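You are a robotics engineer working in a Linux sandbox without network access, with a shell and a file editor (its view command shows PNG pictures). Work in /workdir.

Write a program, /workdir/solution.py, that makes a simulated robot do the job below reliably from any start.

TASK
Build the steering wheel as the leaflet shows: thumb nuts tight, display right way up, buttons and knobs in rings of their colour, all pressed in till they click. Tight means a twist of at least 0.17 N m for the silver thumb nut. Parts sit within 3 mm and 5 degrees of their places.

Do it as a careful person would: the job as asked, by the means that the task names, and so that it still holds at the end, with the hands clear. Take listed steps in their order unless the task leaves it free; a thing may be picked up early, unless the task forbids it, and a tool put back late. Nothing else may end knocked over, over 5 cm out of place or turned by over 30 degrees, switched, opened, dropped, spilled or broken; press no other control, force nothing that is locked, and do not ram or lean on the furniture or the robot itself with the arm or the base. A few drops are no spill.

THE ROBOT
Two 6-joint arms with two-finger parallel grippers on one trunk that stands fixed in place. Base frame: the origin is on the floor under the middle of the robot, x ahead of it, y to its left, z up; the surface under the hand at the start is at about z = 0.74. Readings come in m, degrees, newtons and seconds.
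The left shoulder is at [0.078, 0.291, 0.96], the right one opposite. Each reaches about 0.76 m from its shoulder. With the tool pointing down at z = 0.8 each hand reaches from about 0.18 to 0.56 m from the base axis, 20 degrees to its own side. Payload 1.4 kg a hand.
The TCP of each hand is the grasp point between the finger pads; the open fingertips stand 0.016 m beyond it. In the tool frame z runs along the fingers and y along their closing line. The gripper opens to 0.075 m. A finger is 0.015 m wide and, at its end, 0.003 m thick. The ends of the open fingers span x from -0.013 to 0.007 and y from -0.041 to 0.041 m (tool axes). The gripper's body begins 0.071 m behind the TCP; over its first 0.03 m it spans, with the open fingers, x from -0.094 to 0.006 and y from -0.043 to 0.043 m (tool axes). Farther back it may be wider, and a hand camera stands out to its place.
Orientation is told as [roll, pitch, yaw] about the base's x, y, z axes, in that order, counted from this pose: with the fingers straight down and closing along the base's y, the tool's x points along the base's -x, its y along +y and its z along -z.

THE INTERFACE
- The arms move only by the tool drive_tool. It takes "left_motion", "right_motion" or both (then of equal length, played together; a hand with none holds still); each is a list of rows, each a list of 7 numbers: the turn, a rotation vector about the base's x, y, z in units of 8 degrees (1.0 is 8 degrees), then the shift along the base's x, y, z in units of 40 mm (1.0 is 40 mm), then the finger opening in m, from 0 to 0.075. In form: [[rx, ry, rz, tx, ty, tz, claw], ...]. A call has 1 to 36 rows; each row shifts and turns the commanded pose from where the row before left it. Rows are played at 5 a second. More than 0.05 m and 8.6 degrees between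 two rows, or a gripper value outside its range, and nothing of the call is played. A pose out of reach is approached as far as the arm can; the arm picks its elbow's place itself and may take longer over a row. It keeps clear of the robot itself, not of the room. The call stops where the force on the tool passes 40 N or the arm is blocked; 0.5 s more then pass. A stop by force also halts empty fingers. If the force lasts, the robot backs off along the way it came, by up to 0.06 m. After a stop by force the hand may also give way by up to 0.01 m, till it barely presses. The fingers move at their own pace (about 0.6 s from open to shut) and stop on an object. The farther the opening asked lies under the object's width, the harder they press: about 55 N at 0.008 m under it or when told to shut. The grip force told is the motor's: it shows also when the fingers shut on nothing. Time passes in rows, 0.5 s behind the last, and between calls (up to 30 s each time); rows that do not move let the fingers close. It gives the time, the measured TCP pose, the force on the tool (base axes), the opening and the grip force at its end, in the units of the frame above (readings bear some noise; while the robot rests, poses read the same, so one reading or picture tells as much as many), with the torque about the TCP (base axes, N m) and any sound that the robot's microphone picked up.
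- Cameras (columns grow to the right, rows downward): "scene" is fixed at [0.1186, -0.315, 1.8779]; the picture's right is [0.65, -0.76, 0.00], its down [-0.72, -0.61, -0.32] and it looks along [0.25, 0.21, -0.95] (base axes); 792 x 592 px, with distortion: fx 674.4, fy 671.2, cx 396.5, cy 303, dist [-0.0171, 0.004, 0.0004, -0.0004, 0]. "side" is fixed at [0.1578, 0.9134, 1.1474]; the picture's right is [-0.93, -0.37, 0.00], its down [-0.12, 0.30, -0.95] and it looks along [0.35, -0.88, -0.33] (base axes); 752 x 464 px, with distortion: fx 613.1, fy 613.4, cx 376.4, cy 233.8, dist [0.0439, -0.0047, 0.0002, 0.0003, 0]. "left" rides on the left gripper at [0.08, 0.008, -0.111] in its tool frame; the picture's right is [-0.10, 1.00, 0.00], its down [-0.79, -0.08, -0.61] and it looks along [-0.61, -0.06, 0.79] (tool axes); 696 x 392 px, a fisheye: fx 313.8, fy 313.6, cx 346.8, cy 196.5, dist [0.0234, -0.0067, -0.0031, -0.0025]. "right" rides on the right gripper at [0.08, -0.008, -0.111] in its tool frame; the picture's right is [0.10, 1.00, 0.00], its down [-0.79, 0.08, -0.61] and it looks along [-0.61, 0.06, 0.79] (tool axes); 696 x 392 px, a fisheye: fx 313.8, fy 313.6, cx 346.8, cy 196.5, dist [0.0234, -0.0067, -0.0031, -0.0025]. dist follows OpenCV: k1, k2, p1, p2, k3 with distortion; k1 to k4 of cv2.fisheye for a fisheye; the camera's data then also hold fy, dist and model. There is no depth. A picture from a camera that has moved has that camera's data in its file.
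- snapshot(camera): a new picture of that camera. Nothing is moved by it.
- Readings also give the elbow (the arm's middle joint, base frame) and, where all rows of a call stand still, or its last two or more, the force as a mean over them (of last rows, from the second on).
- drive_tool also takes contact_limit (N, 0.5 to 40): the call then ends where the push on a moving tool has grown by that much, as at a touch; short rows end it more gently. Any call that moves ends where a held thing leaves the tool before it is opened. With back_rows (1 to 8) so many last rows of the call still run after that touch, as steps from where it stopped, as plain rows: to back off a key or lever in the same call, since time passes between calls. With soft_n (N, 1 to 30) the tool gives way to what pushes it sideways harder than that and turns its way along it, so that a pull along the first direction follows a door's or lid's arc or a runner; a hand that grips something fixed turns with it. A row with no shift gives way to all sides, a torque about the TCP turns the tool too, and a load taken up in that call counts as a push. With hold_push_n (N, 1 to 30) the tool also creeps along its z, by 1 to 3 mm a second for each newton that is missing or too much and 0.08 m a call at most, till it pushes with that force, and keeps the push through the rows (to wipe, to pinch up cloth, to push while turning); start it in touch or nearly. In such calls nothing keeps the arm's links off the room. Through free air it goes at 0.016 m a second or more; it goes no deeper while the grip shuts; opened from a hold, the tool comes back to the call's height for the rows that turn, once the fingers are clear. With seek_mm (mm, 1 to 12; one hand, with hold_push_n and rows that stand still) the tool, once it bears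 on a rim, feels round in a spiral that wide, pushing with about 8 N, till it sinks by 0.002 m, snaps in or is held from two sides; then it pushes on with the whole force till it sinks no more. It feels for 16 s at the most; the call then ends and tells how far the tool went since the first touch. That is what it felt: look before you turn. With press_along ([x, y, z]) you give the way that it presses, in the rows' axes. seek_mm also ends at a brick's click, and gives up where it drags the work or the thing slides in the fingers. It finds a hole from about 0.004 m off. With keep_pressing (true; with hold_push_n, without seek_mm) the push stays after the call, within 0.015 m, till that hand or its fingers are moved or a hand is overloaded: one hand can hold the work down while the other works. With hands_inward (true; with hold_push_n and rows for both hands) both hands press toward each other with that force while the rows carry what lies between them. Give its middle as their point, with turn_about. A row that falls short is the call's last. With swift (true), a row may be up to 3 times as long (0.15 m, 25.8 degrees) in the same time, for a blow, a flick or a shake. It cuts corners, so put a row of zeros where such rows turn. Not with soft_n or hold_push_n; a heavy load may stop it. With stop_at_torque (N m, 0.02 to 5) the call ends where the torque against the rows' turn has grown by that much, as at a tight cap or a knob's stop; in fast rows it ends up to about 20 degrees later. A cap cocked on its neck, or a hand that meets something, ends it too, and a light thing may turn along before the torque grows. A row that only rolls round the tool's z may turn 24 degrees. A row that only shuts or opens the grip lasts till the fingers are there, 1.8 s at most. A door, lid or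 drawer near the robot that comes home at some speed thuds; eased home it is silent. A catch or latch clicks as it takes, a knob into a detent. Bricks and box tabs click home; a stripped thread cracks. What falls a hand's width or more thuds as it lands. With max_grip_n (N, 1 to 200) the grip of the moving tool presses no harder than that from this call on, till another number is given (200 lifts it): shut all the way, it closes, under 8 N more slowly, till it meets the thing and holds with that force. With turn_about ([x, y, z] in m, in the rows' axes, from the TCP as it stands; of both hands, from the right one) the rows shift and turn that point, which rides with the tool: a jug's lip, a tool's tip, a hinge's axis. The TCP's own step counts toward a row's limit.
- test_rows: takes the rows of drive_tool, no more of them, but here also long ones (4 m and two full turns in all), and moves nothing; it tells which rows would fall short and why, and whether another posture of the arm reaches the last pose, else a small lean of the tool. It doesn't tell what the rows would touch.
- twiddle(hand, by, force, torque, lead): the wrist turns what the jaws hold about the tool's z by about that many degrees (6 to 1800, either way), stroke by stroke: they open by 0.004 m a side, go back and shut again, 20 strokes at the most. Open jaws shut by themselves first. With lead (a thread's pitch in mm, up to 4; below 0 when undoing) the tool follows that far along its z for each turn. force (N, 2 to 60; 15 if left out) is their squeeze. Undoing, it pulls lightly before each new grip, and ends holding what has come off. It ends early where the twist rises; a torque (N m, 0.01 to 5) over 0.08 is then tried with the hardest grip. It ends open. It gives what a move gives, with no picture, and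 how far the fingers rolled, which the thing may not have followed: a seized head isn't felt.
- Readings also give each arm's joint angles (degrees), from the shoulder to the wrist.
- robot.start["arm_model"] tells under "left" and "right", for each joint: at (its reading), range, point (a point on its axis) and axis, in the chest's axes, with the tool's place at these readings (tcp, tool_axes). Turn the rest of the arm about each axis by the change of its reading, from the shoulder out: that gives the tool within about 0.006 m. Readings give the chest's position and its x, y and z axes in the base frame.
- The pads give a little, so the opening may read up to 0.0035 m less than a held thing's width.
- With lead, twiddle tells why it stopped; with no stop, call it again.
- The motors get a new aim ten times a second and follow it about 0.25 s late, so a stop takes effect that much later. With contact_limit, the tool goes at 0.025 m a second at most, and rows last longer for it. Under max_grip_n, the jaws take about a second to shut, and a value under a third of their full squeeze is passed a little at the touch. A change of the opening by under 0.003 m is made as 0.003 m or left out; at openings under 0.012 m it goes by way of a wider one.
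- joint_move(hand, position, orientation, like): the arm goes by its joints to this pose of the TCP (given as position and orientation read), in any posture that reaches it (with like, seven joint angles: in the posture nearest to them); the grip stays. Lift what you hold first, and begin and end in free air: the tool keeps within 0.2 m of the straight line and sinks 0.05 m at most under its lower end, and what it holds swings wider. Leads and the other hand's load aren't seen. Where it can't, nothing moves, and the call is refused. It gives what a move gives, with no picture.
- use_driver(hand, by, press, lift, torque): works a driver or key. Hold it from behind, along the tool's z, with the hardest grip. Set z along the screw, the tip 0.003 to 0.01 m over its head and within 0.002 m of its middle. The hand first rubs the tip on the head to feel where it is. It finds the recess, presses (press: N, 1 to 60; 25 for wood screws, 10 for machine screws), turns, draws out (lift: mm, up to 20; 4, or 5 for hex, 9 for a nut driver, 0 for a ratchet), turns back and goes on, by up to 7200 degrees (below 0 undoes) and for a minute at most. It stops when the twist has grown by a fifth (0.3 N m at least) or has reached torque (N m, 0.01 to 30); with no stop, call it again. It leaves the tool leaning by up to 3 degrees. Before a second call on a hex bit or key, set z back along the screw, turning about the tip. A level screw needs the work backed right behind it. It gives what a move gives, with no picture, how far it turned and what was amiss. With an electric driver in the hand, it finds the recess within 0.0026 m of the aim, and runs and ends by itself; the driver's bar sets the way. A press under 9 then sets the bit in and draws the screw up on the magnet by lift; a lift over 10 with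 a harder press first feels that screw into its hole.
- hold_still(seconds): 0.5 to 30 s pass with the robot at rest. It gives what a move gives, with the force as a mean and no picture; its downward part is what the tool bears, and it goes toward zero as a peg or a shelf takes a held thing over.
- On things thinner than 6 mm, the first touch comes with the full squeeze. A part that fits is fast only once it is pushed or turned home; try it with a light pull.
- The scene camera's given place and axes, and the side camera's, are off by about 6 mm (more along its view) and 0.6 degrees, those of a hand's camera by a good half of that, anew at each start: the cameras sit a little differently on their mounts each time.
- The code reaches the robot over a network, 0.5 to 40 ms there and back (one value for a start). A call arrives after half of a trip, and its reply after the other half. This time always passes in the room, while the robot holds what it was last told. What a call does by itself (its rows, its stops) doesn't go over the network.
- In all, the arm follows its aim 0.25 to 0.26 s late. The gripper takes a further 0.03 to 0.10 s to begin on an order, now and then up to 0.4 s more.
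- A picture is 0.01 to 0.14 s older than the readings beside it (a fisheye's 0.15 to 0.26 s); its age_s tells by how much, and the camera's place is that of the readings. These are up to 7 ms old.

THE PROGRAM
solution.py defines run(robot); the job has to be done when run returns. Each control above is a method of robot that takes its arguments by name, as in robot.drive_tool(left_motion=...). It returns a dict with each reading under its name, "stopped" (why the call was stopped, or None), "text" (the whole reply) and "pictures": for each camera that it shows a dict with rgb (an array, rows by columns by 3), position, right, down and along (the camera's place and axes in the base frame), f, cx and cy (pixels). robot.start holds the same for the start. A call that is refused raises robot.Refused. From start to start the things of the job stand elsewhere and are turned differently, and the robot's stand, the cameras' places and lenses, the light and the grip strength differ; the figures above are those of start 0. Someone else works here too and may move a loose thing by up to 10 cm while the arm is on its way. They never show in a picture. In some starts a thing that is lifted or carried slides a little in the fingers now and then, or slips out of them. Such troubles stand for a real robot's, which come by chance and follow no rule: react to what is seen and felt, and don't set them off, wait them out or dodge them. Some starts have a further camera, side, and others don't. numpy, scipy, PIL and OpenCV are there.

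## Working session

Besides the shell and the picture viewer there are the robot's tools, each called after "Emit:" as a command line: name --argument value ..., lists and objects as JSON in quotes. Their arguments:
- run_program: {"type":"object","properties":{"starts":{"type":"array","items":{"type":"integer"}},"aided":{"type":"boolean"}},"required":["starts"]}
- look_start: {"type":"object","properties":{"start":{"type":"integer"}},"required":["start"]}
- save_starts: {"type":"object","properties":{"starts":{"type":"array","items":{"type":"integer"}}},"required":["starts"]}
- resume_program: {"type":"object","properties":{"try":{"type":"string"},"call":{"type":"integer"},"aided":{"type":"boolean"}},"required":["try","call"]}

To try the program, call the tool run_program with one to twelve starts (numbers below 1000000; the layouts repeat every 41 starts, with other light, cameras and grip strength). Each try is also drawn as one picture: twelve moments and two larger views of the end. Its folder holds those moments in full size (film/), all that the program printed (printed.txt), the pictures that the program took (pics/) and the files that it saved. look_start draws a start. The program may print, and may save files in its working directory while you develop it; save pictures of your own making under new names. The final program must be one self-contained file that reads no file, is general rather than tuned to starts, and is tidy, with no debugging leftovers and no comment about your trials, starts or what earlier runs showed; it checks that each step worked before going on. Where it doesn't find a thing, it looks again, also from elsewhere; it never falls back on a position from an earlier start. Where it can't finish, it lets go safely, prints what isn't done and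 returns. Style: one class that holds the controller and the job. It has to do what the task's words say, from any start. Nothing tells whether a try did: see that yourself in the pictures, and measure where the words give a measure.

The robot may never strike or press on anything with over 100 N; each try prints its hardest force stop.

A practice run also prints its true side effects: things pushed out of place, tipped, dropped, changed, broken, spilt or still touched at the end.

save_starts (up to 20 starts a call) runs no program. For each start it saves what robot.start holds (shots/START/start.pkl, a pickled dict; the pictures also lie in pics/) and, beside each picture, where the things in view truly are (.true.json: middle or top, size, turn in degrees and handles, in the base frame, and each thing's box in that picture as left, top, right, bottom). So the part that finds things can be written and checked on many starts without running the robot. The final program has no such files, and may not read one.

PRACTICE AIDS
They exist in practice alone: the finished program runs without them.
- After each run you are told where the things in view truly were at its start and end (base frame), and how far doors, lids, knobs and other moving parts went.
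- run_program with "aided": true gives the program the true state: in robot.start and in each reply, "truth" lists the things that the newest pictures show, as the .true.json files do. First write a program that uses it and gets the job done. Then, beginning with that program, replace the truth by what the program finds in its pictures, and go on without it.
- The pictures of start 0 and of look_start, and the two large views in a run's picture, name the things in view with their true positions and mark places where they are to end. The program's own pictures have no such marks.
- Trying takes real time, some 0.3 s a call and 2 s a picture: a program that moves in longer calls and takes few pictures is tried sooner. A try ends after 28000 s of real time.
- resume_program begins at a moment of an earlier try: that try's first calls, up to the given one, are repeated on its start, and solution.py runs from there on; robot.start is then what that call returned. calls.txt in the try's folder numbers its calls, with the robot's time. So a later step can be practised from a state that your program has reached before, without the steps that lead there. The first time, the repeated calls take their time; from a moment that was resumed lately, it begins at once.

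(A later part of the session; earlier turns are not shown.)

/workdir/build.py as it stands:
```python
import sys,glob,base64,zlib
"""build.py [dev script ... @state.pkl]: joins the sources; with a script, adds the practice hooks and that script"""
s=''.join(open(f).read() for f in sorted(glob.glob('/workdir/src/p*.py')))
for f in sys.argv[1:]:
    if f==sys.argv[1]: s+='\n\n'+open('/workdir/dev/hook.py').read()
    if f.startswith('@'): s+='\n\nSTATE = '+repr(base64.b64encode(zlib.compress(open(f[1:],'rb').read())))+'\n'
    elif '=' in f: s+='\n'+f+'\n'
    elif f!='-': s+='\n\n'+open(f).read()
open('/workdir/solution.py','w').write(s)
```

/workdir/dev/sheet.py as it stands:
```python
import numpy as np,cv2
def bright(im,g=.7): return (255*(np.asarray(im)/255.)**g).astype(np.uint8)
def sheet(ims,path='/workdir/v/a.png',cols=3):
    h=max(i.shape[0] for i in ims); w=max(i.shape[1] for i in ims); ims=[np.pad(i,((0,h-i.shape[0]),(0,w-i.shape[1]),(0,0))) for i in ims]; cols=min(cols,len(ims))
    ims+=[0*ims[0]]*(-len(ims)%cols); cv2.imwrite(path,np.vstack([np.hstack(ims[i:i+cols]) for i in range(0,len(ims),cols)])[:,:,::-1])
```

```bash
cd /workdir; cat runs/044_start335/printed.txt; ls runs/044_start335; ls runs/044_start335/pics | wc -l; cat src/p4_arm.py | sed -n 60,176p
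```

```text
Trouble: the thumb nut 1 does not show under the fingers.
Trouble: the display slipped out of the fingers.
Trouble: the fingers met something beside the right grip.
Trouble: the fingers met something beside the right grip.
Trouble: the fingers did not shut on the right grip.
Trouble: something is in the way under the right grip.
Trouble: the right grip does not show under the fingers.
Trouble: the right grip does not show under the fingers.
Trouble: the right grip does not show under the fingers.
Trouble: the right grip does not show under the fingers.
Trouble: the fingers did not shut on the right grip.
Trouble: the fingers did not shut on the right grip.
Trouble: the right grip does not show under the fingers.
Trouble: the right grip does not show under the fingers.
Trouble: the right grip does not show under the fingers.
Not done: right grip.
calls.txt
film
film.png
pics
printed.txt
solution.py
738


def joint_effects(axes, point):
    """How each joint moves and turns a point that rides on the tool."""
    return np.array([np.r_[np.cross(axis, point - origin), axis] for origin, axis in axes]).T


def joint_room(angles):
    """Degrees to the nearest limit of a joint."""
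    return np.degrees(np.minimum(angles - LOWEST_ANGLES, HIGHEST_ANGLES - angles).min(-1))


def told_tool(reply, hand):
    matrix = Rotation.from_euler("xyz", reply[hand + "_orientation"], degrees=True).as_matrix()
    return pose(reply[hand + "_position"], matrix) @ TOOL_DOWN


def finger_edges(opening):
    """The outlines of the fingers as their own camera sees them."""
    outline = np.array([(7, 22.1, -48), (7, 18, -38), (7, 11.2, -22), (7, 6.7, -10), (7, 4.65, 3), (7, 2.8, 13), (7, 1.2, 14.7),
                        (4.5, 0, 15.5), (-5.8, 0, 13), (-17.4, 0.1, 0), (-36.1, 1.4, -20)]) * MM + (0, opening / 2, 0)
    return [{"kind": "mark", "points": points, "contrast": (-0.7, -0.7, 0), "spacing": 0.008}
            for points in (outline, outline[::-1] * (1, -1, 1))]


def gripper_solids(opening):
    finger = np.array([(7, 0, 16), (-4, 0, 16), (7, 2.5, 16), (-4, 2.5, 16), (7, 0, -62), (7, 28, -62), (-75, 0, -62), (-75, 26, -62)])
    finger = finger + (0, opening / 2 / MM, 0)
    return [solid(finger), solid(finger * (1, -1, 1)), prism(rectangle(-94, 12, -70, 70), -90, -56)]


def link_solids(axes):
    """The upper arm, the forearm and the wrist, from the joints' axes."""
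    joints = [axes[index][0] / MM for index in (1, 2, 3, 4)]
    return [solid(np.concatenate([ball(50, 0)[::3] / MM + end for end in ends])) for ends in zip(joints, joints[1:])]


def gripper_points(opening):
    """Points on the fingers' tips, on the rest of the fingers, and on the gripper's body, its camera and the wrist."""
    half = opening / 2 / MM
    sections = ((15, 2, 3), (13, -6, 3), (7, -11, 4), (0, -17, 5), (-5, -22, 6), (-10, -26, 7), (-16, -32, 9), (-22, -38, 11),
                (-30, -48, 14), (-38, -58, 18), (-46, -73, 23), (-55, -90, 28))
    fingers = np.array([(x, side * (half + y), z) for z, back, thick in sections for side in (1, -1)
                        for x, y in ((7, 0), (7, thick), ((7 + back) / 2, thick), (back, 0), (back, thick / 2))]) * MM
    body = [(x, y, z) for x in (-94, -40, 12) for y in (-45, -15, 15, 45) for z in (-62, -88)] + [(-94, 0, -105)]
    body += [(x, y, z) for radius, z in ((32, -105), (78, -128), (78, -200)) for x, y in circle(-44, 0, radius, 8)]
    body += [(x, y, z) for x in (70, 103) for y in (-22, 0, 22) for z in (-104, -137)] + [(15, 0, -120), (45, 0, -120)]
    return fingers[fingers[:, 2] > 0], fingers[fingers[:, 2] <= 0], np.array(body) * MM


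def opening_for(poses, widths, spare=SPARE):
    """How far to open for these holds; less at a slant, where the lower finger needs the room."""
    return np.minimum(widths + spare * (1 - 0.8 * abs(poses[..., 2, 1])), WIDE_OPEN)


def way_out(T):
    """The steepest way up from a tool pose that does not bring a finger nearer to what is between them."""
    return unit(UP - T[2, 1] * T[:3, 1])


def touching(leans):
    """These leans of the tool, shifted so that its shut fingers touch the origin from above."""
    tips = carry(leans, FINGER_TIPS)
    weights = np.exp(-tips[..., 2:] / MM)
    return pose(-(tips * weights).sum(1) / weights.sum(1)) @ leans


def box_around(points, yaw=0.0, faces=()):
    """The planes of an eight-sided column up to the top of these points, cut by further faces."""
    angles = np.radians(yaw + 45 * np.arange(8))
    normals = np.array([*np.stack([np.cos(angles), np.sin(angles), np.zeros(8)], 1), UP, *faces])
    return {"planes": np.column_stack([normals, -(points @ normals.T).max(0)]), "middle": points.mean(0),
            "size": np.linalg.norm(points - points.mean(0), axis=1).max()}


def clearance(poses, points, boxes, enough=0.05):
    """For each of many poses, how far these points that ride on it stay off the boxes."""
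    gaps = np.full(len(poses), enough)
    extent = np.linalg.norm(points, axis=1).max()
    for box in boxes:
        near = np.linalg.norm(poses[:, :3, 3] - box["middle"], axis=1) < box["size"] + extent + enough
        planes = (box["planes"] @ poses[near]).astype(np.float32)
        heights = planes[..., :3] @ points.T.astype(np.float32) + planes[..., 3:]
        gaps[near] = np.minimum(gaps[near], heights.max(1).min(1))
    return gaps


def gap_to_spikes(poses, opening, spikes):
    """For each of many tool poses, how far the fingers' roots, the gripper's body and its camera stay off these points."""
    points, roots = carry(inverse(poses), spikes)[:, :, None] / MM, opening / 2 / MM + 18
    low, high = np.array([[(-60, -roots, -62), (5, roots, -42)], [(-94, -45, -88), (12, 45, -62)], [(-74, -30, -200), (-14, 30, -88)],
                          [(-14, -10, -128), (70, 10, -112)], [(70, -22, -137), (103, 22, -104)]]).swapaxes(0, 1)
    return np.maximum(low - points, points - high).max(3).min((1, 2)) * MM


def lowest(poses, points):
    return (poses[:, 2, :3] @ points.T).min(1) + poses[:, 2, 3]


MIDDLE_ANGLES = arm_angles("left", tool_pose(shoulder_of("left") + (0.33, 0, -0.13), 0, 0))
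SHELF_FRONT, SHELF_TOP = 0.162, 0.864
SHELF = [prism(rectangle(-60, SHELF_FRONT / MM, y, y + 100), 820, SHELF_TOP / MM) for y in range(-450, 450, 100)]
ROBOT_BOXES = [box_around(at_height(rectangle(-0.2, SHELF_FRONT, -0.45, 0.45), SHELF_TOP)), box_around(at_height(circle(0, 0, 0.06), 1.6))]
ROBOT_BOXES += [box_around(at_height(circle(*shoulder_of(hand)[:2], 0.075), 1.03)) for hand in HANDS]


def lifted(T, height):
    """A tool pose raised to this height at least; beside the shelf it gives way to the front as well."""
    rise, beside = max(height - T[2, 3], 0.0), T[0, 3] < SHELF_FRONT + 0.08 and T[2, 3] < SHELF_TOP
    return shift(beside * min(0.3 * rise, 0.02), 0, rise) @ T


def is_behind_shelf(eyes, points):
    """Whether the shelf that the arms stand on may hide each point from its eye."""
    rays = eyes - points
    crossing = points + rays * np.clip((SHELF_TOP - points[..., 2:]) / np.maximum(rays[..., 2:], 1 * MM), 0, 1)
    return (crossing[..., 0] < SHELF_FRONT + 0.012) & (abs(crossing[..., 1]) < 0.46)
```

```bash
cd /workdir; cat dev/hook.py; cat dev/own.py; for s in 328 329 330 331 332 333 334 336 337 338 339; do echo "== $s"; cat runs/044_start$s/printed.txt; done
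```

```text
# ---- practice hooks
import pickle, time as _time, traceback
np.set_printoptions(precision=1, suppress=True, linewidth=220)
U6 = np.array([1e3, 1e3, 1e3, 57.3, 57.3, 57.3])
_W = WheelBuilder
_state = dict(calls=0, truth=None, time=0.0, fails={})
_log = open('log.txt', 'w')
STATE, MAXFAIL, STOP_AFTER, PICS, MAXCALLS = None, 4, None, True, 1700
def say(*a): print(f"[{_state['calls']}]", *a, file=_log, flush=True)
NAMES = {'paddle bar': ('shift paddle bar', (0, -.4, 2)), 'spacer': ('wheel spacer', (0, -8, 7)), 'wheel plate': ('steering wheel plate', (0, 11, 2)), 'clamp plate': ('clamp plate', (0, -8, 4)), 'display': ('dash display', (0, 0, 4))}
for _c in BUTTONS: NAMES[_c + ' button'] = (_c + ' push button', (0, 0, .5))
for _c in KNOBS: NAMES[_c + ' knob'] = (_c + ' rotary knob', (0, 0, 3))
for _i in range(3): NAMES[f'thumb nut {_i + 1}'] = ('silver thumb nut', (0, 0, 6.3))
def show(T): return np.r_[T[:3, 3] * 1e3, heading(T[:3, 0]), math.degrees(math.acos(min(T[2, 2], 1)))]
def showtool(T): return np.r_[T[:3, 3] * 1e3, wrap(heading(T[:3, 1]) - 90), math.degrees(math.atan2(-T[2, 0], -T[2, 2])), math.degrees(math.asin(T[2, 1]))]
def true_of(b, name, T=None):
    if name not in NAMES or not _state['truth'] or name not in b.value: return ''
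    T = b.where(name) if T is None else T
    n, c = NAMES[name]; P = carry(T, np.array(c) * MM); L = [t for t in _state['truth'] if t['name'] == n]
    if not L: return ''
    t = min(L, key=lambda t: np.linalg.norm(P - t['centre']))
    return f"| true {(np.array(t['centre']) * 1e3).round().astype(int)} y{t['yaw']:.0f} t{t['tilt']} bel-true {(P - t['centre']) * 1e3} y{heading(T[:3, 0]):.0f} t{show(T)[4]:.0f}"
def _short(s):
    for a, c in (('the force on the tool changed by as much as was asked', 'TOUCH'), ("; the commanded pose now lies on the row's line, as far along as the tool got", ''), ('; the commanded pose is now the measured one', ''), ('stopped in ', ''), (' (right hand)', ''), (' (left hand)', '')): s = s.replace(a, c)
    return s
class _Spy:
    def __init__(s, robot): s._r = robot; s.start = robot.start; s.Refused = robot.Refused; _state['truth'] = robot.start.get('truth')
    def __getattr__(s, name):
        f = getattr(s._r, name)
        def call(**kw):
            try: r = f(**kw)
            finally: _state['calls'] += 1
            if r.get('truth'): _state['truth'] = r['truth']
            _state['time'] = r.get('time', _state['time'])
            extra = {k.replace('the left tool ', '').replace('the right tool ', '')[:24]: v for k, v in r.items() if 'joints allow' not in k and k not in ('taken', 'stops so far', 'text', 'pictures', 'truth', 'stopped', 'time', 'chest position', 'chest axes') and not k.startswith(('left_', 'right_', 'left joints', 'right joints', 'taken', 'stopped in'))}
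            if name == 'drive_tool':
                h = 'left' if 'left_motion' in kw else 'right'; o = {k: v for k, v in kw.items() if 'motion' not in k and k != 'press_along'}
                say(f"    d {h[0]} n{len(kw[h + '_motion'])} t{r['time']:.0f}", showtool(_state['b'].truly(h, r)).round().astype(int), 'e%.0f' % r.get(h + '_joint angles', [0] * 4)[3], o or '', 'F', np.array(r.get(h + '_mean force', r[h + '_contact_force'])), 'tz', r[h + '_torque'][2], 'w%.1f g%.0f' % (r[h + '_grip_width'] * 1e3, r[h + '_gripper_force']), 'HEARD ' + str(extra.pop('heard')) if 'heard' in extra else '', _short(r.get('stopped') or ''), extra or '')
            elif 'heard' in r: say('    HEARD in', name, r['heard'])
            return r
        return call
_init = _W.__init__
def _init2(self, robot): _state['b'] = self; _init(self, _Spy(robot))
_W.truly = lambda b, h, r: b.true_arm(h, arm_angles(h, told_tool(r, h)))[0]
_W.__init__ = _init2
_KEYS = ('value', 'carrier', 'slot', 'angles', 'opening', 'told_mount', 'known', 'seated', 'blocks', 'false_places', 'brought', 'lost', 'failed_holds')
_snap = _W.snap
def _snap2(self, camera):
    v = _snap(self, camera); v['n'] = _state['calls']
    if PICS:
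        v['draw'] = cv2.resize((255 * (v['picture']['rgb'] / 255.) ** .75).astype(np.uint8), None, fx=2, fy=2, interpolation=cv2.INTER_CUBIC)
        cv2.imwrite(f"o{v['n']:04d}.jpg", v['draw'][:, :, ::-1], [cv2.IMWRITE_JPEG_QUALITY, 80])
        pickle.dump(dict(picture={k: x for k, x in v['picture'].items() if k != 'rgb'}, name=camera, belief={k: getattr(self, k) for k in _KEYS}, spread=self.spread.astype(np.float32),
                     reading={k: x for k, x in self.reading.items() if k not in ('pictures', 'text', 'truth')}, truth=_state['truth']), open(f"s{v['n']:04d}.pkl", 'wb'))
    return v
_W.snap = _snap2
def _dots(b, view, name, shape, T, good):
    if not PICS: return
    view['camera'] = b.where(view['name'] + ' camera')
    t = edge_table(view, shape or b.things[name]['shape'], T, b.screens(view, name), 3)
    if t is not None:
        ok = (t['weights'] * np.exp(-.5 * (t['offsets'] / .8) ** 2)).sum(1) > .2
        for p, o in zip(t['pixels'], ok): cv2.circle(view['draw'], tuple(np.round(((p + .5) * 2 - .5) * 8).astype(int)), 7, ((0, 255, 0) if good else (255, 255, 0)) if o else (255, 0, 255), -1, cv2.LINE_AA, 3)
        cv2.imwrite(f"o{view['n']:04d}.jpg", view['draw'][:, :, ::-1], [cv2.IMWRITE_JPEG_QUALITY, 80])
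_observe = _W.observe
def _observe2(self, view, name, *a, **k):
    box, used = [], []; m, ac = self.measure, self.accept
    self.measure = lambda *a, **k: box.append(m(*a, **k)) or box[-1]
    self.accept = lambda f: (used.append(f), ac(f))
    try: good = _observe(self, view, name, *a, **k)
    finally: del self.measure, self.accept
    f = used[-1] if used else box[0]
    _dots(self, view, name, k.get('shape'), self.where(name), good)
    held = self.held and self.held['part']['name'] == name
    say(f"   see {view['name'][0]} {name} {'ok' if good else 'NO'}{' WIDE' if f is not box[0] else ''}", '/'.join('%.2f' % x['merit'] for x in box), f"n{f['count']}", f['step'] * U6, 'sd', np.sqrt(np.diag(f['doubt'])) * U6, true_of(self, name))
    return good
_W.observe = _observe2
_note = _W.note
def _note2(self, view, s):
    _note(self, view, s); n = s['item']['name']; _dots(self, view, n, None, self.where(n), True)
    say(f"   spot {view['name'][0]} {n} {s['score']:.2f} p{s['paint']:.2f} e{s['share']:.2f} r{s['rest']}", show(self.where(n)).round().astype(int), true_of(self, n))
_W.note = _note2
def _trace(fn, text=None, after=None):
    f = getattr(_W, fn)
    def g(self, *a, **k):
        if text: say(' ', fn, text(self, *a, **k))
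        try: r = f(self, *a, **k)
        except Trouble as e:
            if not hasattr(e, 'said'): e.said = 1; say('TROUBLE in', fn, e)
            raise
        if after: say(' ', fn, '->', after(self, r, *a, **k))
        return r
    setattr(_W, fn, g)
_trace('plan', after=lambda b, w, p, *a, **k: w and f"{w['hand']} cost {w['cost']:.2f} tool {showtool(b.resting(p) @ w['poses']).round().astype(int)} rel pitch {math.degrees(math.acos(-w['poses'][2, 2])):.0f} w{w['widths'] * 1e3:.1f} " + ('seat' if w['straight'] else 'relay' if 'lying' in w else 'ROUGH %.0f %.0f' % tuple(np.degrees(np.arcsin(w['poses'][[0, 2], 1])))))
_trace('plan_load', after=lambda b, w, a: f"sq{b.held.get('square')} w{b.held['width'] * 1e3:.1f} " + ('seat' if w is None else f"place {show(w).round().astype(int)} tool {showtool(b.load_at(w)).round().astype(int)}"))
_trace('plan_drag', after=lambda b, r, p: f"{r[0]} tool {showtool(r[1]).round().astype(int)} move {r[2] * 1e3} from {show(b.resting(p)).round().astype(int)} to {show(r[3]).round().astype(int)}")
_trace('search', lambda b, items: [i['name'] for i in items][:4], lambda b, r, items: ['missing'] + [i['name'] for i in items if i['name'] not in b.known])
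_trace('height_over_seat', after=lambda b, r: '%.1f' % (r * 1e3))
_trace('look_at_work', after=lambda b, r, h: (step_between(b.seat_of(b.held['part']), b.where(b.held['part']['name']))[:3] * 1e3, 'tilt %.1f' % show(b.where(b.held['part']['name']))[4]))
_trace('seen_at_seat', after=lambda b, r, h, p: (None if r is None else r * U6, true_of(b, p['name'], b.seat_of(p))))
_trace('plan_strokes', after=lambda b, r, p: (r[0], 'pitch %.0f' % showtool(r[1])[4], round(r[2]), round(r[3])))
for _fn in ('pick', 'locate', 'confirm', 'advance', 'approach', 'inspect', 'insert', 'seat', 'tighten', 'travel', 'drive'): _trace(_fn)
_trace('plan_draw', after=lambda b, r, p: r and f"{r[0]['name']} {r[1]} tool {showtool(r[2]).round().astype(int)} move {r[3] * 1e3} board {show(b.where(r[0]['name']))}")
for _fn in ('draw', 'recover', 'lay_down', 'release', 'press_home', 'drag', 'distrust', 'press', 'set_down', 'check_over'):
    if hasattr(_W, _fn): _trace(_fn, lambda *a, **k: '')
_work = _W.work_on
def _work2(self, part, aside=False):
    n = part['name']
    if n in self.done: return True
    if STOP_AFTER and STOP_AFTER in self.done or _state['calls'] > MAXCALLS: raise Trouble('enough')
    if _state['fails'].get(n, 0) >= MAXFAIL:
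        if part['kind'] == 'plate': raise Trouble('gave up on ' + n)
        say('GIVE UP', n); print('GIVE UP', n); self.done.append(n); self.known -= {n} - set(self.seated); return True
    d = {k: v for k, v in self.__dict__.items() if k not in ('robot', 'parts', 'fixtures', 'things') and not callable(v)}
    d['reading'] = {k: v for k, v in self.reading.items() if k not in ('pictures', 'truth')}; d['calls'] = _state['calls']
    if not self.held: pickle.dump(d, open(f"c{_state['calls']:04d}.pkl", 'wb'))
    say('====', n, 'aside' * aside, 't%.0f' % _state['time'])
    ok = _work(self, part, aside)
    if not ok: _state['fails'][n] = _state['fails'].get(n, 0) + 1
    return ok
_W.work_on = _work2
_over = _W.check_over
def _over2(self):
    gone = [n for n in self.done if _state['fails'].get(n, 0) >= MAXFAIL]; self.done = [n for n in self.done if n not in gone]; _over(self); self.done += gone
_W.check_over = _over2
_hemmed = _W.is_hemmed_in
_W.is_hemmed_in = lambda self, part: not self.seated and _hemmed(self, part)
def restore(robot):
    import base64, zlib
    d = pickle.loads(zlib.decompress(base64.b64decode(STATE))); _state['calls'] = d.pop('calls')
    b = WheelBuilder.__new__(WheelBuilder); b.__dict__.update(d); b.robot = _Spy(robot); _state['b'] = b
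    if isinstance(b.seated, list): b.seated = {n: .0065 for n in b.seated}; b.efforts = b.presses; b.overturned = set()
    for h in HANDS:
        if h + ' stand' not in b.value:
            b.believe(h + ' stand', np.zeros(6), STAND); b.value[h + ' stand'] = np.r_[-b.stand(h), 0, 0, 0]
    b.drawn, b.empty_places, b.unseated = dict(getattr(b, 'drawn', None) or {}), getattr(b, 'empty_places', []), getattr(b, 'unseated', {n: 0 for n in b.failed_holds})
    b.misfits = getattr(b, 'misfits', set()); b.lost = getattr(b, 'lost', set()); b.patience = getattr(b, 'patience', {n: 20 for n in b.failed_holds})
    if isinstance(b.false_places, dict): b.tried_places = {n: [] for n in b.false_places}; b.false_places = []
    b.fixtures, b.parts = make_fixtures(), make_parts(); b.things = {i['name']: i for i in b.fixtures + b.parts}; b.survey = lambda: None
    return b
def run(robot):
    try: (restore(robot) if STATE else WheelBuilder(robot)).run()
    except Exception: say(traceback.format_exc()); raise
    say('END t%.0f' % _state['time'])
"""sheet.py run start from to [cols] [w]: the program's own pictures of a clean run"""
import sys,glob,os,numpy as np,cv2,json
run,s,a,b=sys.argv[1],sys.argv[2],int(sys.argv[3]),int(sys.argv[4]); cols=int(sys.argv[5]) if sys.argv[5:] else 4; w=int(sys.argv[6]) if sys.argv[6:] else 400
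fs=sorted((int(os.path.basename(f).split('_')[0]),f) for f in glob.glob(f'/workdir/runs/{run}_start{s}/pics/*.png')); fs=[(n,f) for n,f in fs if a<=n<=b]
ims=[]
for n,f in fs:
    im=cv2.imread(f); im=(255*(im/255.)**.8).astype(np.uint8); im=cv2.resize(im,(w,int(w*392/696)),interpolation=cv2.INTER_AREA); cv2.putText(im,os.path.basename(f)[:-4],(4,14),0,.5,(0,255,255)); ims.append(im)
ims+=[0*ims[0]]*(-len(ims)%cols); cv2.imwrite('/workdir/v/a.png',np.vstack([np.hstack(ims[i:i+cols]) for i in range(0,len(ims),cols)])); print([n for n,_ in fs])
== 328
Trouble: the spacer slipped out of the fingers.
The steering wheel is built.
== 329
Trouble: the spacer does not show under the fingers.
The steering wheel is built.
== 330
The steering wheel is built.
== 331
Trouble: the thumb nut 1 is not tight.
Trouble: the green button slipped out of the fingers.
Trouble: the green button does not go in.
The steering wheel is built.
== 332
Trouble: the spacer slipped out of the fingers.
Trouble: the white button did not click.
Trouble: the yellow button did not click.
Trouble: the yellow button did not click.
Trouble: the yellow button did not click.
Trouble: the yellow button is held askew.
Trouble: the display slipped out of the fingers.
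Trouble: the display has turned in the fingers.
The steering wheel is built.
== 333
Trouble: something is in the way under the right grip.
Trouble: something is in the way under the right grip.
Trouble: the thumb nut 1 is not tight.
Trouble: the blue button slipped out of the fingers.
Trouble: the blue button slipped out of the fingers.
Trouble: the right grip is held askew.
The steering wheel is built.
== 334
The steering wheel is built.
== 336
Trouble: the orange button has turned in the fingers.
The steering wheel is built.
== 337
Trouble: the thumb nut 1 does not show under the fingers.
Trouble: the thumb nut 2 is not tight.
Trouble: the thumb nut 3 is not tight.
Trouble: the green button does not show under the fingers.
Trouble: the gold knob slipped out of the fingers.
The steering wheel is built.
== 338
Trouble: the paddle bar has turned in the fingers.
Trouble: the thumb nut 3 is not tight.
Trouble: the gold knob slipped out of the fingers.
Trouble: the left grip does not show under the fingers.
The steering wheel is built.
== 339
Trouble: the spacer does not show under the fingers.
Trouble: the gold knob is held askew.
Trouble: the gold knob is held askew.
Trouble: the gold knob is held askew.
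The steering wheel is built.
```

View /workdir/runs/044_start335/film.png

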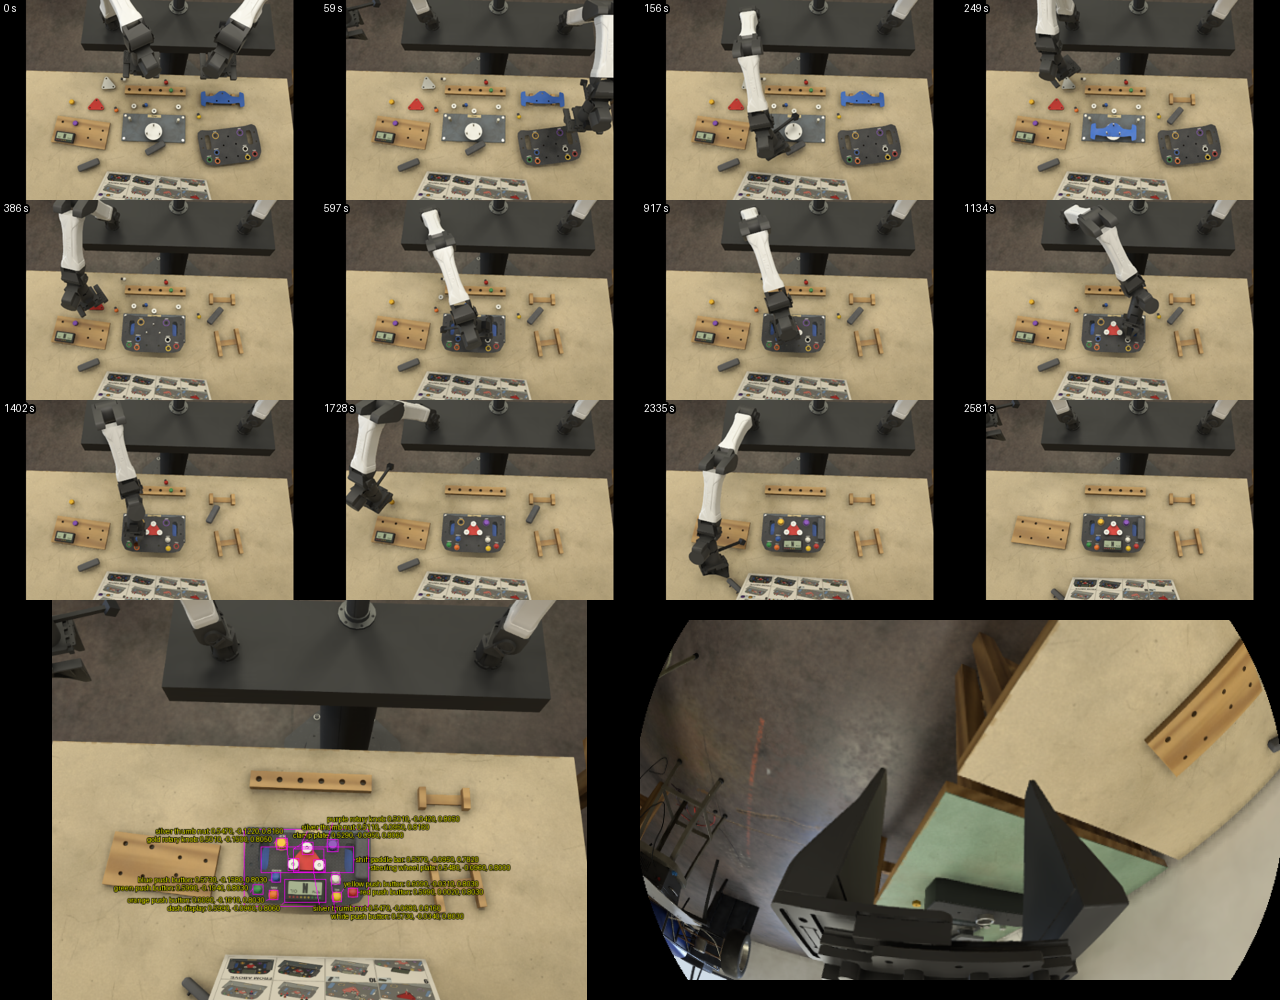

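```bash
cd /workdir; wc -l runs/044_start335/calls.txt; head -5 runs/044_start335/calls.txt | cut -c1-250; grep -n "" runs/044_start335/calls.txt | awk -F: '{print}' | grep -n "stop\|thud\|left the" | tail -40 | cut -c1-220; ls dev
```

```text
1287 runs/044_start335/calls.txt
1 4.3 s drive_tool
2 8.4 s drive_tool
3 8.4 s snapshot
4 26.5 s drive_tool
5 26.5 s snapshot
K
L
M
__pycache__
aid.py
aid2.py
bel.py
cal.pkl
cal1.py
cal2.py
cam.py
cf.py
ck.py
core.py
d1.py
d2.py
d3.py
dif.py
disp.py
disp2.py
disp3.py
disp4.py
dr1.py
drags.py
e1.py
e2.py
e3.py
e4.py
e5.py
e6.py
e7.py
e8.py
e9.py
ed.py
ends.py
ex.py
far.py
g1.py
g2.py
g3.py
g4.py
g5.py
g6.py
g7.py
g8.py
g9.py
gq.py
gr.py
gripviews.pkl
gv.py
hook.py
inhand.py
ins.py
ins2.py
ins3.py
ins4.pkl
ins4.py
ins5.py
ins6.py
ins7.py
ins8.py
j1.py
j3.py
jig.pkl
jig3.pkl
jigcmp.py
jigs.pkl
kin.py
kin0.py
lb.py
lf.py
lg.py
lj.py
lj2.py
lj3.py
longs.py
ls.py
lw.py
lw2.py
m2.py
mont.py
nut1.py
nuts.py
own.py
p1.py
p2.py
p3.py
p4.py
p5.py
p6.py
p7.py
p8.py
pins.py
pins2.py
plans.py
plates.py
plates2.py
probe
q1.py
q2.py
r1.py
recal.py
relerr.py
replay.py
rt.py
s2.py
sc.py
sc2.py
sc3.py
scan.py
self2.py
self3.py
self4.py
sheet.py
shelf.py
slips.py
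smoke.py
solution_044.py
sq.py
st.py
supp.py
t1.py
t10.py
t2.py
t3.py
t4.py
t5.py
t6.py
t7.py
t8.py
t9.py
tab.py
tcperr.py
tcpfit.py
tcpfit2.py
tcpfit3.py
track.py
turned.py
wheel.pkl
wheelscore.py
wide.py
worlds
x1.py
x1f.py
z1.py
```

```bash
cd /workdir; python build.py - MAXFAIL=10 MAXCALLS=170
```

```text
(no output)
```

Emit:
run_program --starts '[333]' --aided true

```text
start 333: the program ran to its end; ended at 401 s after 194 calls; force stops 0; side effects: none; picture: runs/045_start333/film.png
truly, at the start (base frame, m): shift paddle bar middle [0.281, 0.182, 0.764], turned -112.0 degrees; wheel spacer middle [0.474, -0.6, 0.747], turned 71.0 degrees; steering wheel plate middle [0.511, 0.249, 0.764], turned -93.0 degrees; clamp plate middle [0.377, -0.356, 0.744], turned -61.0 degrees; silver thumb nut middle [0.366, 0.011, 0.746], turned 135.0 degrees; silver thumb nut middle [0.386, -0.093, 0.746], turned -132.0 degrees; silver thumb nut middle [0.344, -0.273, 0.746], turned 97.0 degrees; red push button middle [0.222, -0.129, 0.749], turned -85.0 degrees; yellow push button middle [0.288, 0.025, 0.758], turned -90.0 degrees; white push button middle [0.325, -0.191, 0.749], turned -58.0 degrees; green push button middle [0.235, -0.052, 0.749], turned 117.0 degrees; orange push button middle [0.389, -0.275, 0.749], turned -9.0 degrees; blue push button middle [0.327, -0.067, 0.749], turned 89.0 degrees; purple rotary knob middle [0.499, -0.417, 0.755], turned -76.0 degrees; gold rotary knob middle [0.372, -0.434, 0.751], turned 25.0 degrees; dash display middle [0.571, -0.431, 0.756], turned -76.0 degrees
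truly, at the end (base frame, m): shift paddle bar middle [0.487, -0.095, 0.782], turned -89.0 degrees; wheel spacer middle [0.478, -0.095, 0.791], turned -90.0 degrees; steering wheel plate middle [0.498, -0.095, 0.8], turned -90.0 degrees; clamp plate middle [0.377, -0.356, 0.744], turned -61.0 degrees; silver thumb nut middle [0.366, 0.011, 0.746], turned 135.0 degrees; silver thumb nut middle [0.386, -0.093, 0.746], turned -132.0 degrees; silver thumb nut middle [0.344, -0.273, 0.746], turned 97.0 degrees; red push button middle [0.222, -0.129, 0.749], turned -85.0 degrees; yellow push button middle [0.288, 0.025, 0.758], turned -90.0 degrees; white push button middle [0.325, -0.191, 0.749], turned -58.0 degrees; green push button middle [0.235, -0.052, 0.749], turned 117.0 degrees; orange push button middle [0.389, -0.275, 0.749], turned -9.0 degrees; blue push button middle [0.327, -0.067, 0.749], turned 89.0 degrees; purple rotary knob middle [0.499, -0.417, 0.755], turned -76.0 degrees; gold rotary knob middle [0.372, -0.434, 0.751], turned 25.0 degrees; dash display middle [0.571, -0.431, 0.756], turned -76.0 degrees
Trouble: the right grip slipped out of the fingers.
Trouble: enough.
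Not done: clamp plate, thumb nut 1, thumb nut 2, thumb nut 3, white button, blue button, yellow button, orange button, red button, green button, purple knob, gold knob, display, left grip, right grip.
```

```bash
cd /workdir; grep -n "====\|TROUBLE" runs/045_start333/log.txt | head -30; sed -n '/==== right grip/,/==== paddle/p' runs/045_start333/log.txt | cut -c1-230 | head -120
```

```text
27:[3] ==== left grip aside t8
74:[40] ==== right grip aside t101
115:[75] TROUBLE in drive the right grip slipped out of the fingers
118:[76] ==== paddle bar  t176
175:[118] ==== spacer  t266
222:[154] ==== wheel plate  t331
[40] ==== right grip aside t101
[40]   plan -> left cost 2.48 tool [ 578   43  766 -114   16   16] rel pitch 22 w29.2 ROUGH 1 16
[41]     d r n29 t113 [ 171 -563  972  -71    9   -1] e99  F [ 1.7 -2.6 -0.7] tz -0.02 w37.8 g0   
[42]     d l n25 t119 [395 -25 911 -44  20   0] e73  F [-0.9  1.3 -0.6] tz 0.02 w74.9 g0   
[43]    see l left fingers ok 0.64/0.64 n317 [ 2.  -1.8 -0.5 -0.1  0.  -0.3] sd [3.1 3.1 4.  0.3 0.3 0.3] 
[43]    see l jig ok 0.93 n238 [  9.5 -15.   11.2  -1.8  -2.8   1.1] sd [10.7 21.4 15.2  3.2  3.2  2.1] 
[44]     d l n12 t122 [369 -96 829  -1  50   1] e92  F [ 0.7 -0.5 -0.1] tz 0.01 w74.9 g0   
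[45]    see l left fingers ok 0.67/0.67 n317 [-0.2  0.   0.1 -0.  -0.  -0.1] sd [0.5 0.3 0.4 0.1 0.2 0.2] 
[45]    see l jig ok 0.78/0.78 n340 [ 0.5 -1.   2.9 -0.9 -0.3  0.4] sd [3.9 5.  4.9 0.9 0.6 0.6] 
[46]     d l n8 t126 [388 -95 897   0  21   0] e48  F [-2.1  2.9  0. ] tz 0.0 w74.9 g0   
[48]    see l left fingers ok 0.68/0.68 n317 [-0.  0.  0. -0. -0. -0.] sd [0.2 0.2 0.3 0.1 0.1 0.2] 
[48]    see l jig ok 0.94 n304 [ 1.5  1.1 -0.8  0.1  0.  -0.1] sd [4.2 5.  4.5 0.7 0.5 0.6] 
[49]     d l n9 t130 [396 -57 818 -29  49   0] e116  F [ 0.8 -2.1 -1.4] tz 0.03 w74.9 g0   
[50]    see l left fingers ok 0.64/0.64 n317 [-0. -0.  0. -0. -0. -0.] sd [0.3 0.2 0.2 0.1 0.1 0.2] 
[50]    see l jig ok 0.76/0.76 n375 [ 3.  -3.   3.  -0.6 -0.2  0.1] sd [4.  4.7 5.3 0.7 0.6 0.6] 
[51]     d l n3 t133 [382 -50 827 -30  49   0] e119  F [ 1.  -0.6 -1. ] tz 0.0 w74.9 g0   
[52]    see l left fingers ok 0.63/0.63 n317 [-0.  0.  0.  0.  0. -0.] sd [0.2 0.2 0.2 0.1 0.1 0.2] 
[52]    see l jig ok 0.79/0.79 n335 [-2.9  0.5 -2.7  0.4  0.4 -0.1] sd [1.8 2.1 2.4 0.3 0.3 0.3] 
[53]     d l n14 t138 [465 -36 885 -89  21   0] e47  F [-3.5  2.7 -0.5] tz 0.03 w74.9 g0   
[55]    see l left fingers ok 0.67/0.67 n317 [ 0.  0. -0. -0.  0. -0.] sd [0.1 0.2 0.2 0.1 0.1 0.2] 
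[55]    see l jig ok 0.78/0.78 n255 [-0.6  0.  -1.5 -0.1  0.1 -0.3] sd [4.8 4.5 4.9 0.6 0.7 0.6] 
[56]     d l n16 t145 [530  37 854   2  20  -1] e50  F [-3.5  2.   0. ] tz -0.01 w74.9 g0   
[58]    see l jig ok 0.91 n132 [ 1.7  1.  -1.4  0.2 -0.3  0. ] sd [4.5 3.9 4.3 0.5 0.6 0.6] 
[58]    spot l right grip 0.89 p0.93 e0.96 r0 [ 582   41  748 -115    0] 
[59]     d l n12 t150 [559  81 854 -55  21   0] e49  F [ 0.9 -1.4  0.6] tz 0.05 w74.9 g0   
[61]    see l jig NO 0.59/0.59 n268 [-0.6 -1.4 -1.2 -0.   0.1 -0.3] sd [4.3 3.5 4.1 0.4 0.6 0.5] 
[61]    see l right grip ok 0.95 n133 [ 0.7 -2.7 -3.   0.  -0.1  0.1] sd [3.8 3.9 4.2 0.5 0.7 0.6] 
[61]   plan -> left cost 2.45 tool [ 583   45  765 -108   30   12] rel pitch 32 w30.8 ROUGH -7 12
[62]     d l n1 t156 [559  83 856 -56  21   0] e49  F [-1.9  0.8 -0.3] tz 0.02 w42.1 g0   
[63]     d l n12 t159 [ 573   50  811 -108   30   12] e52  F [-0.2  0.4  1. ] tz 0.03 w42.1 g0   
[65]    see l right grip ok 0.93 n186 [-1.5 -1.2 -1.1  0.2  0.1 -0.1] sd [3.7 3.7 4.5 0.5 0.8 0.6] 
[66]     d l n7 t162 [ 577   47  786 -108   30   11] e52 {'contact_limit': 15} F [-3.1  0.   0.7] tz 0.03 w42.1 g0   
[68]    see l right grip ok 0.90 n200 [ 0.3 -0.6  0.9 -0.1 -0.1 -0.1] sd [1.6 1.6 2.3 0.3 0.5 0.2] 
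[69]     d l n5 t165 [ 580   46  776 -108   30   12] e50 {'contact_limit': 15} F [-3.5  1.4  0.5] tz 0.04 w42.1 g0   
[70]     d l n6 t167 [ 582   45  763 -108   30   12] e50 {'contact_limit': 15} F [-3.   1.   0.3] tz 0.02 w42.1 g0   
[71]     d l n1 t169 [ 585   44  764 -108   30   13] e50  F [-1.8  0.7  0.1] tz 0.0 w27.7 g60   
[72]     d l n7 t170 [ 587   43  795 -108   30   13] e47  F [ 3.3 -0.2 -1.6] tz 0.0 w27.3 g60   
[74]    see l right grip ok WIDE 0.30/0.78 n155 [ 2.6  2.3 -9.  -1.9  3.1 -0.2] sd [2.  4.1 4.2 8.8 3.9 3.7] 
[74]   plan_load -> sqTrue w27.3 place [346  72 748 -20   0] tool [346  71 774 -20  27   2]
[74]   lay_down 
[75]     d l n19 t174 [558  39 859 -99  28   8] e49  F [ 2.5 -0.8  0.6] tz 0.01 w0.0 g43  row 4: the held thing left the tool 
[75] TROUBLE in drive the right grip slipped out of the fingers
[75]   recover 
[76]     d l n6 t176 [555  39 897 -99  28   9] e43  F [-1.3  0.1 -1.2] tz -0.02 w0.0 g43   
[76] ==== paddle bar  t176
```

```bash
cd /workdir; ls runs/045_start333 | head -80 | tr '\n' ' '; python - <<'E'
import cv2,numpy as np
fs=['o0061','o0065','o0068','o0074']
ims=[cv2.resize(cv2.imread(f'/workdir/runs/045_start333/{f}.jpg'),(800,450)) for f in fs]
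cv2.imwrite('/workdir/v/a.png',np.vstack([np.hstack(ims[:2]),np.hstack(ims[2:])]))
E
```

```text
c0003.pkl c0040.pkl c0076.pkl c0118.pkl c0154.pkl calls.txt film film.png log.txt o0003.jpg o0005.jpg o0007.jpg o0009.jpg o0011.jpg o0013.jpg o0015.jpg o0017.jpg o0020.jpg o0024.jpg o0027.jpg o0033.jpg o0035.jpg o0043.jpg o0045.jpg o0048.jpg o0050.jpg o0052.jpg o0055.jpg o0058.jpg o0061.jpg o0065.jpg o0068.jpg o0074.jpg o0079.jpg o0081.jpg o0084.jpg o0086.jpg o0089.jpg o0091.jpg o0096.jpg o0099.jpg o0102.jpg o0105.jpg o0112.jpg o0114.jpg o0118.jpg o0122.jpg o0124.jpg o0128.jpg o0131.jpg o0137.jpg o0139.jpg o0141.jpg o0143.jpg o0150.jpg o0154.jpg o0157.jpg o0159.jpg o0162.jpg o0164.jpg o0169.jpg o0172.jpg o0175.jpg o0177.jpg o0184.jpg o0188.jpg o0191.jpg o0193.jpg pics printed.txt s0003.pkl s0005.pkl s0007.pkl s0009.pkl s0011.pkl s0013.pkl s0015.pkl s0017.pkl s0020.pkl s0024.pkl 
```

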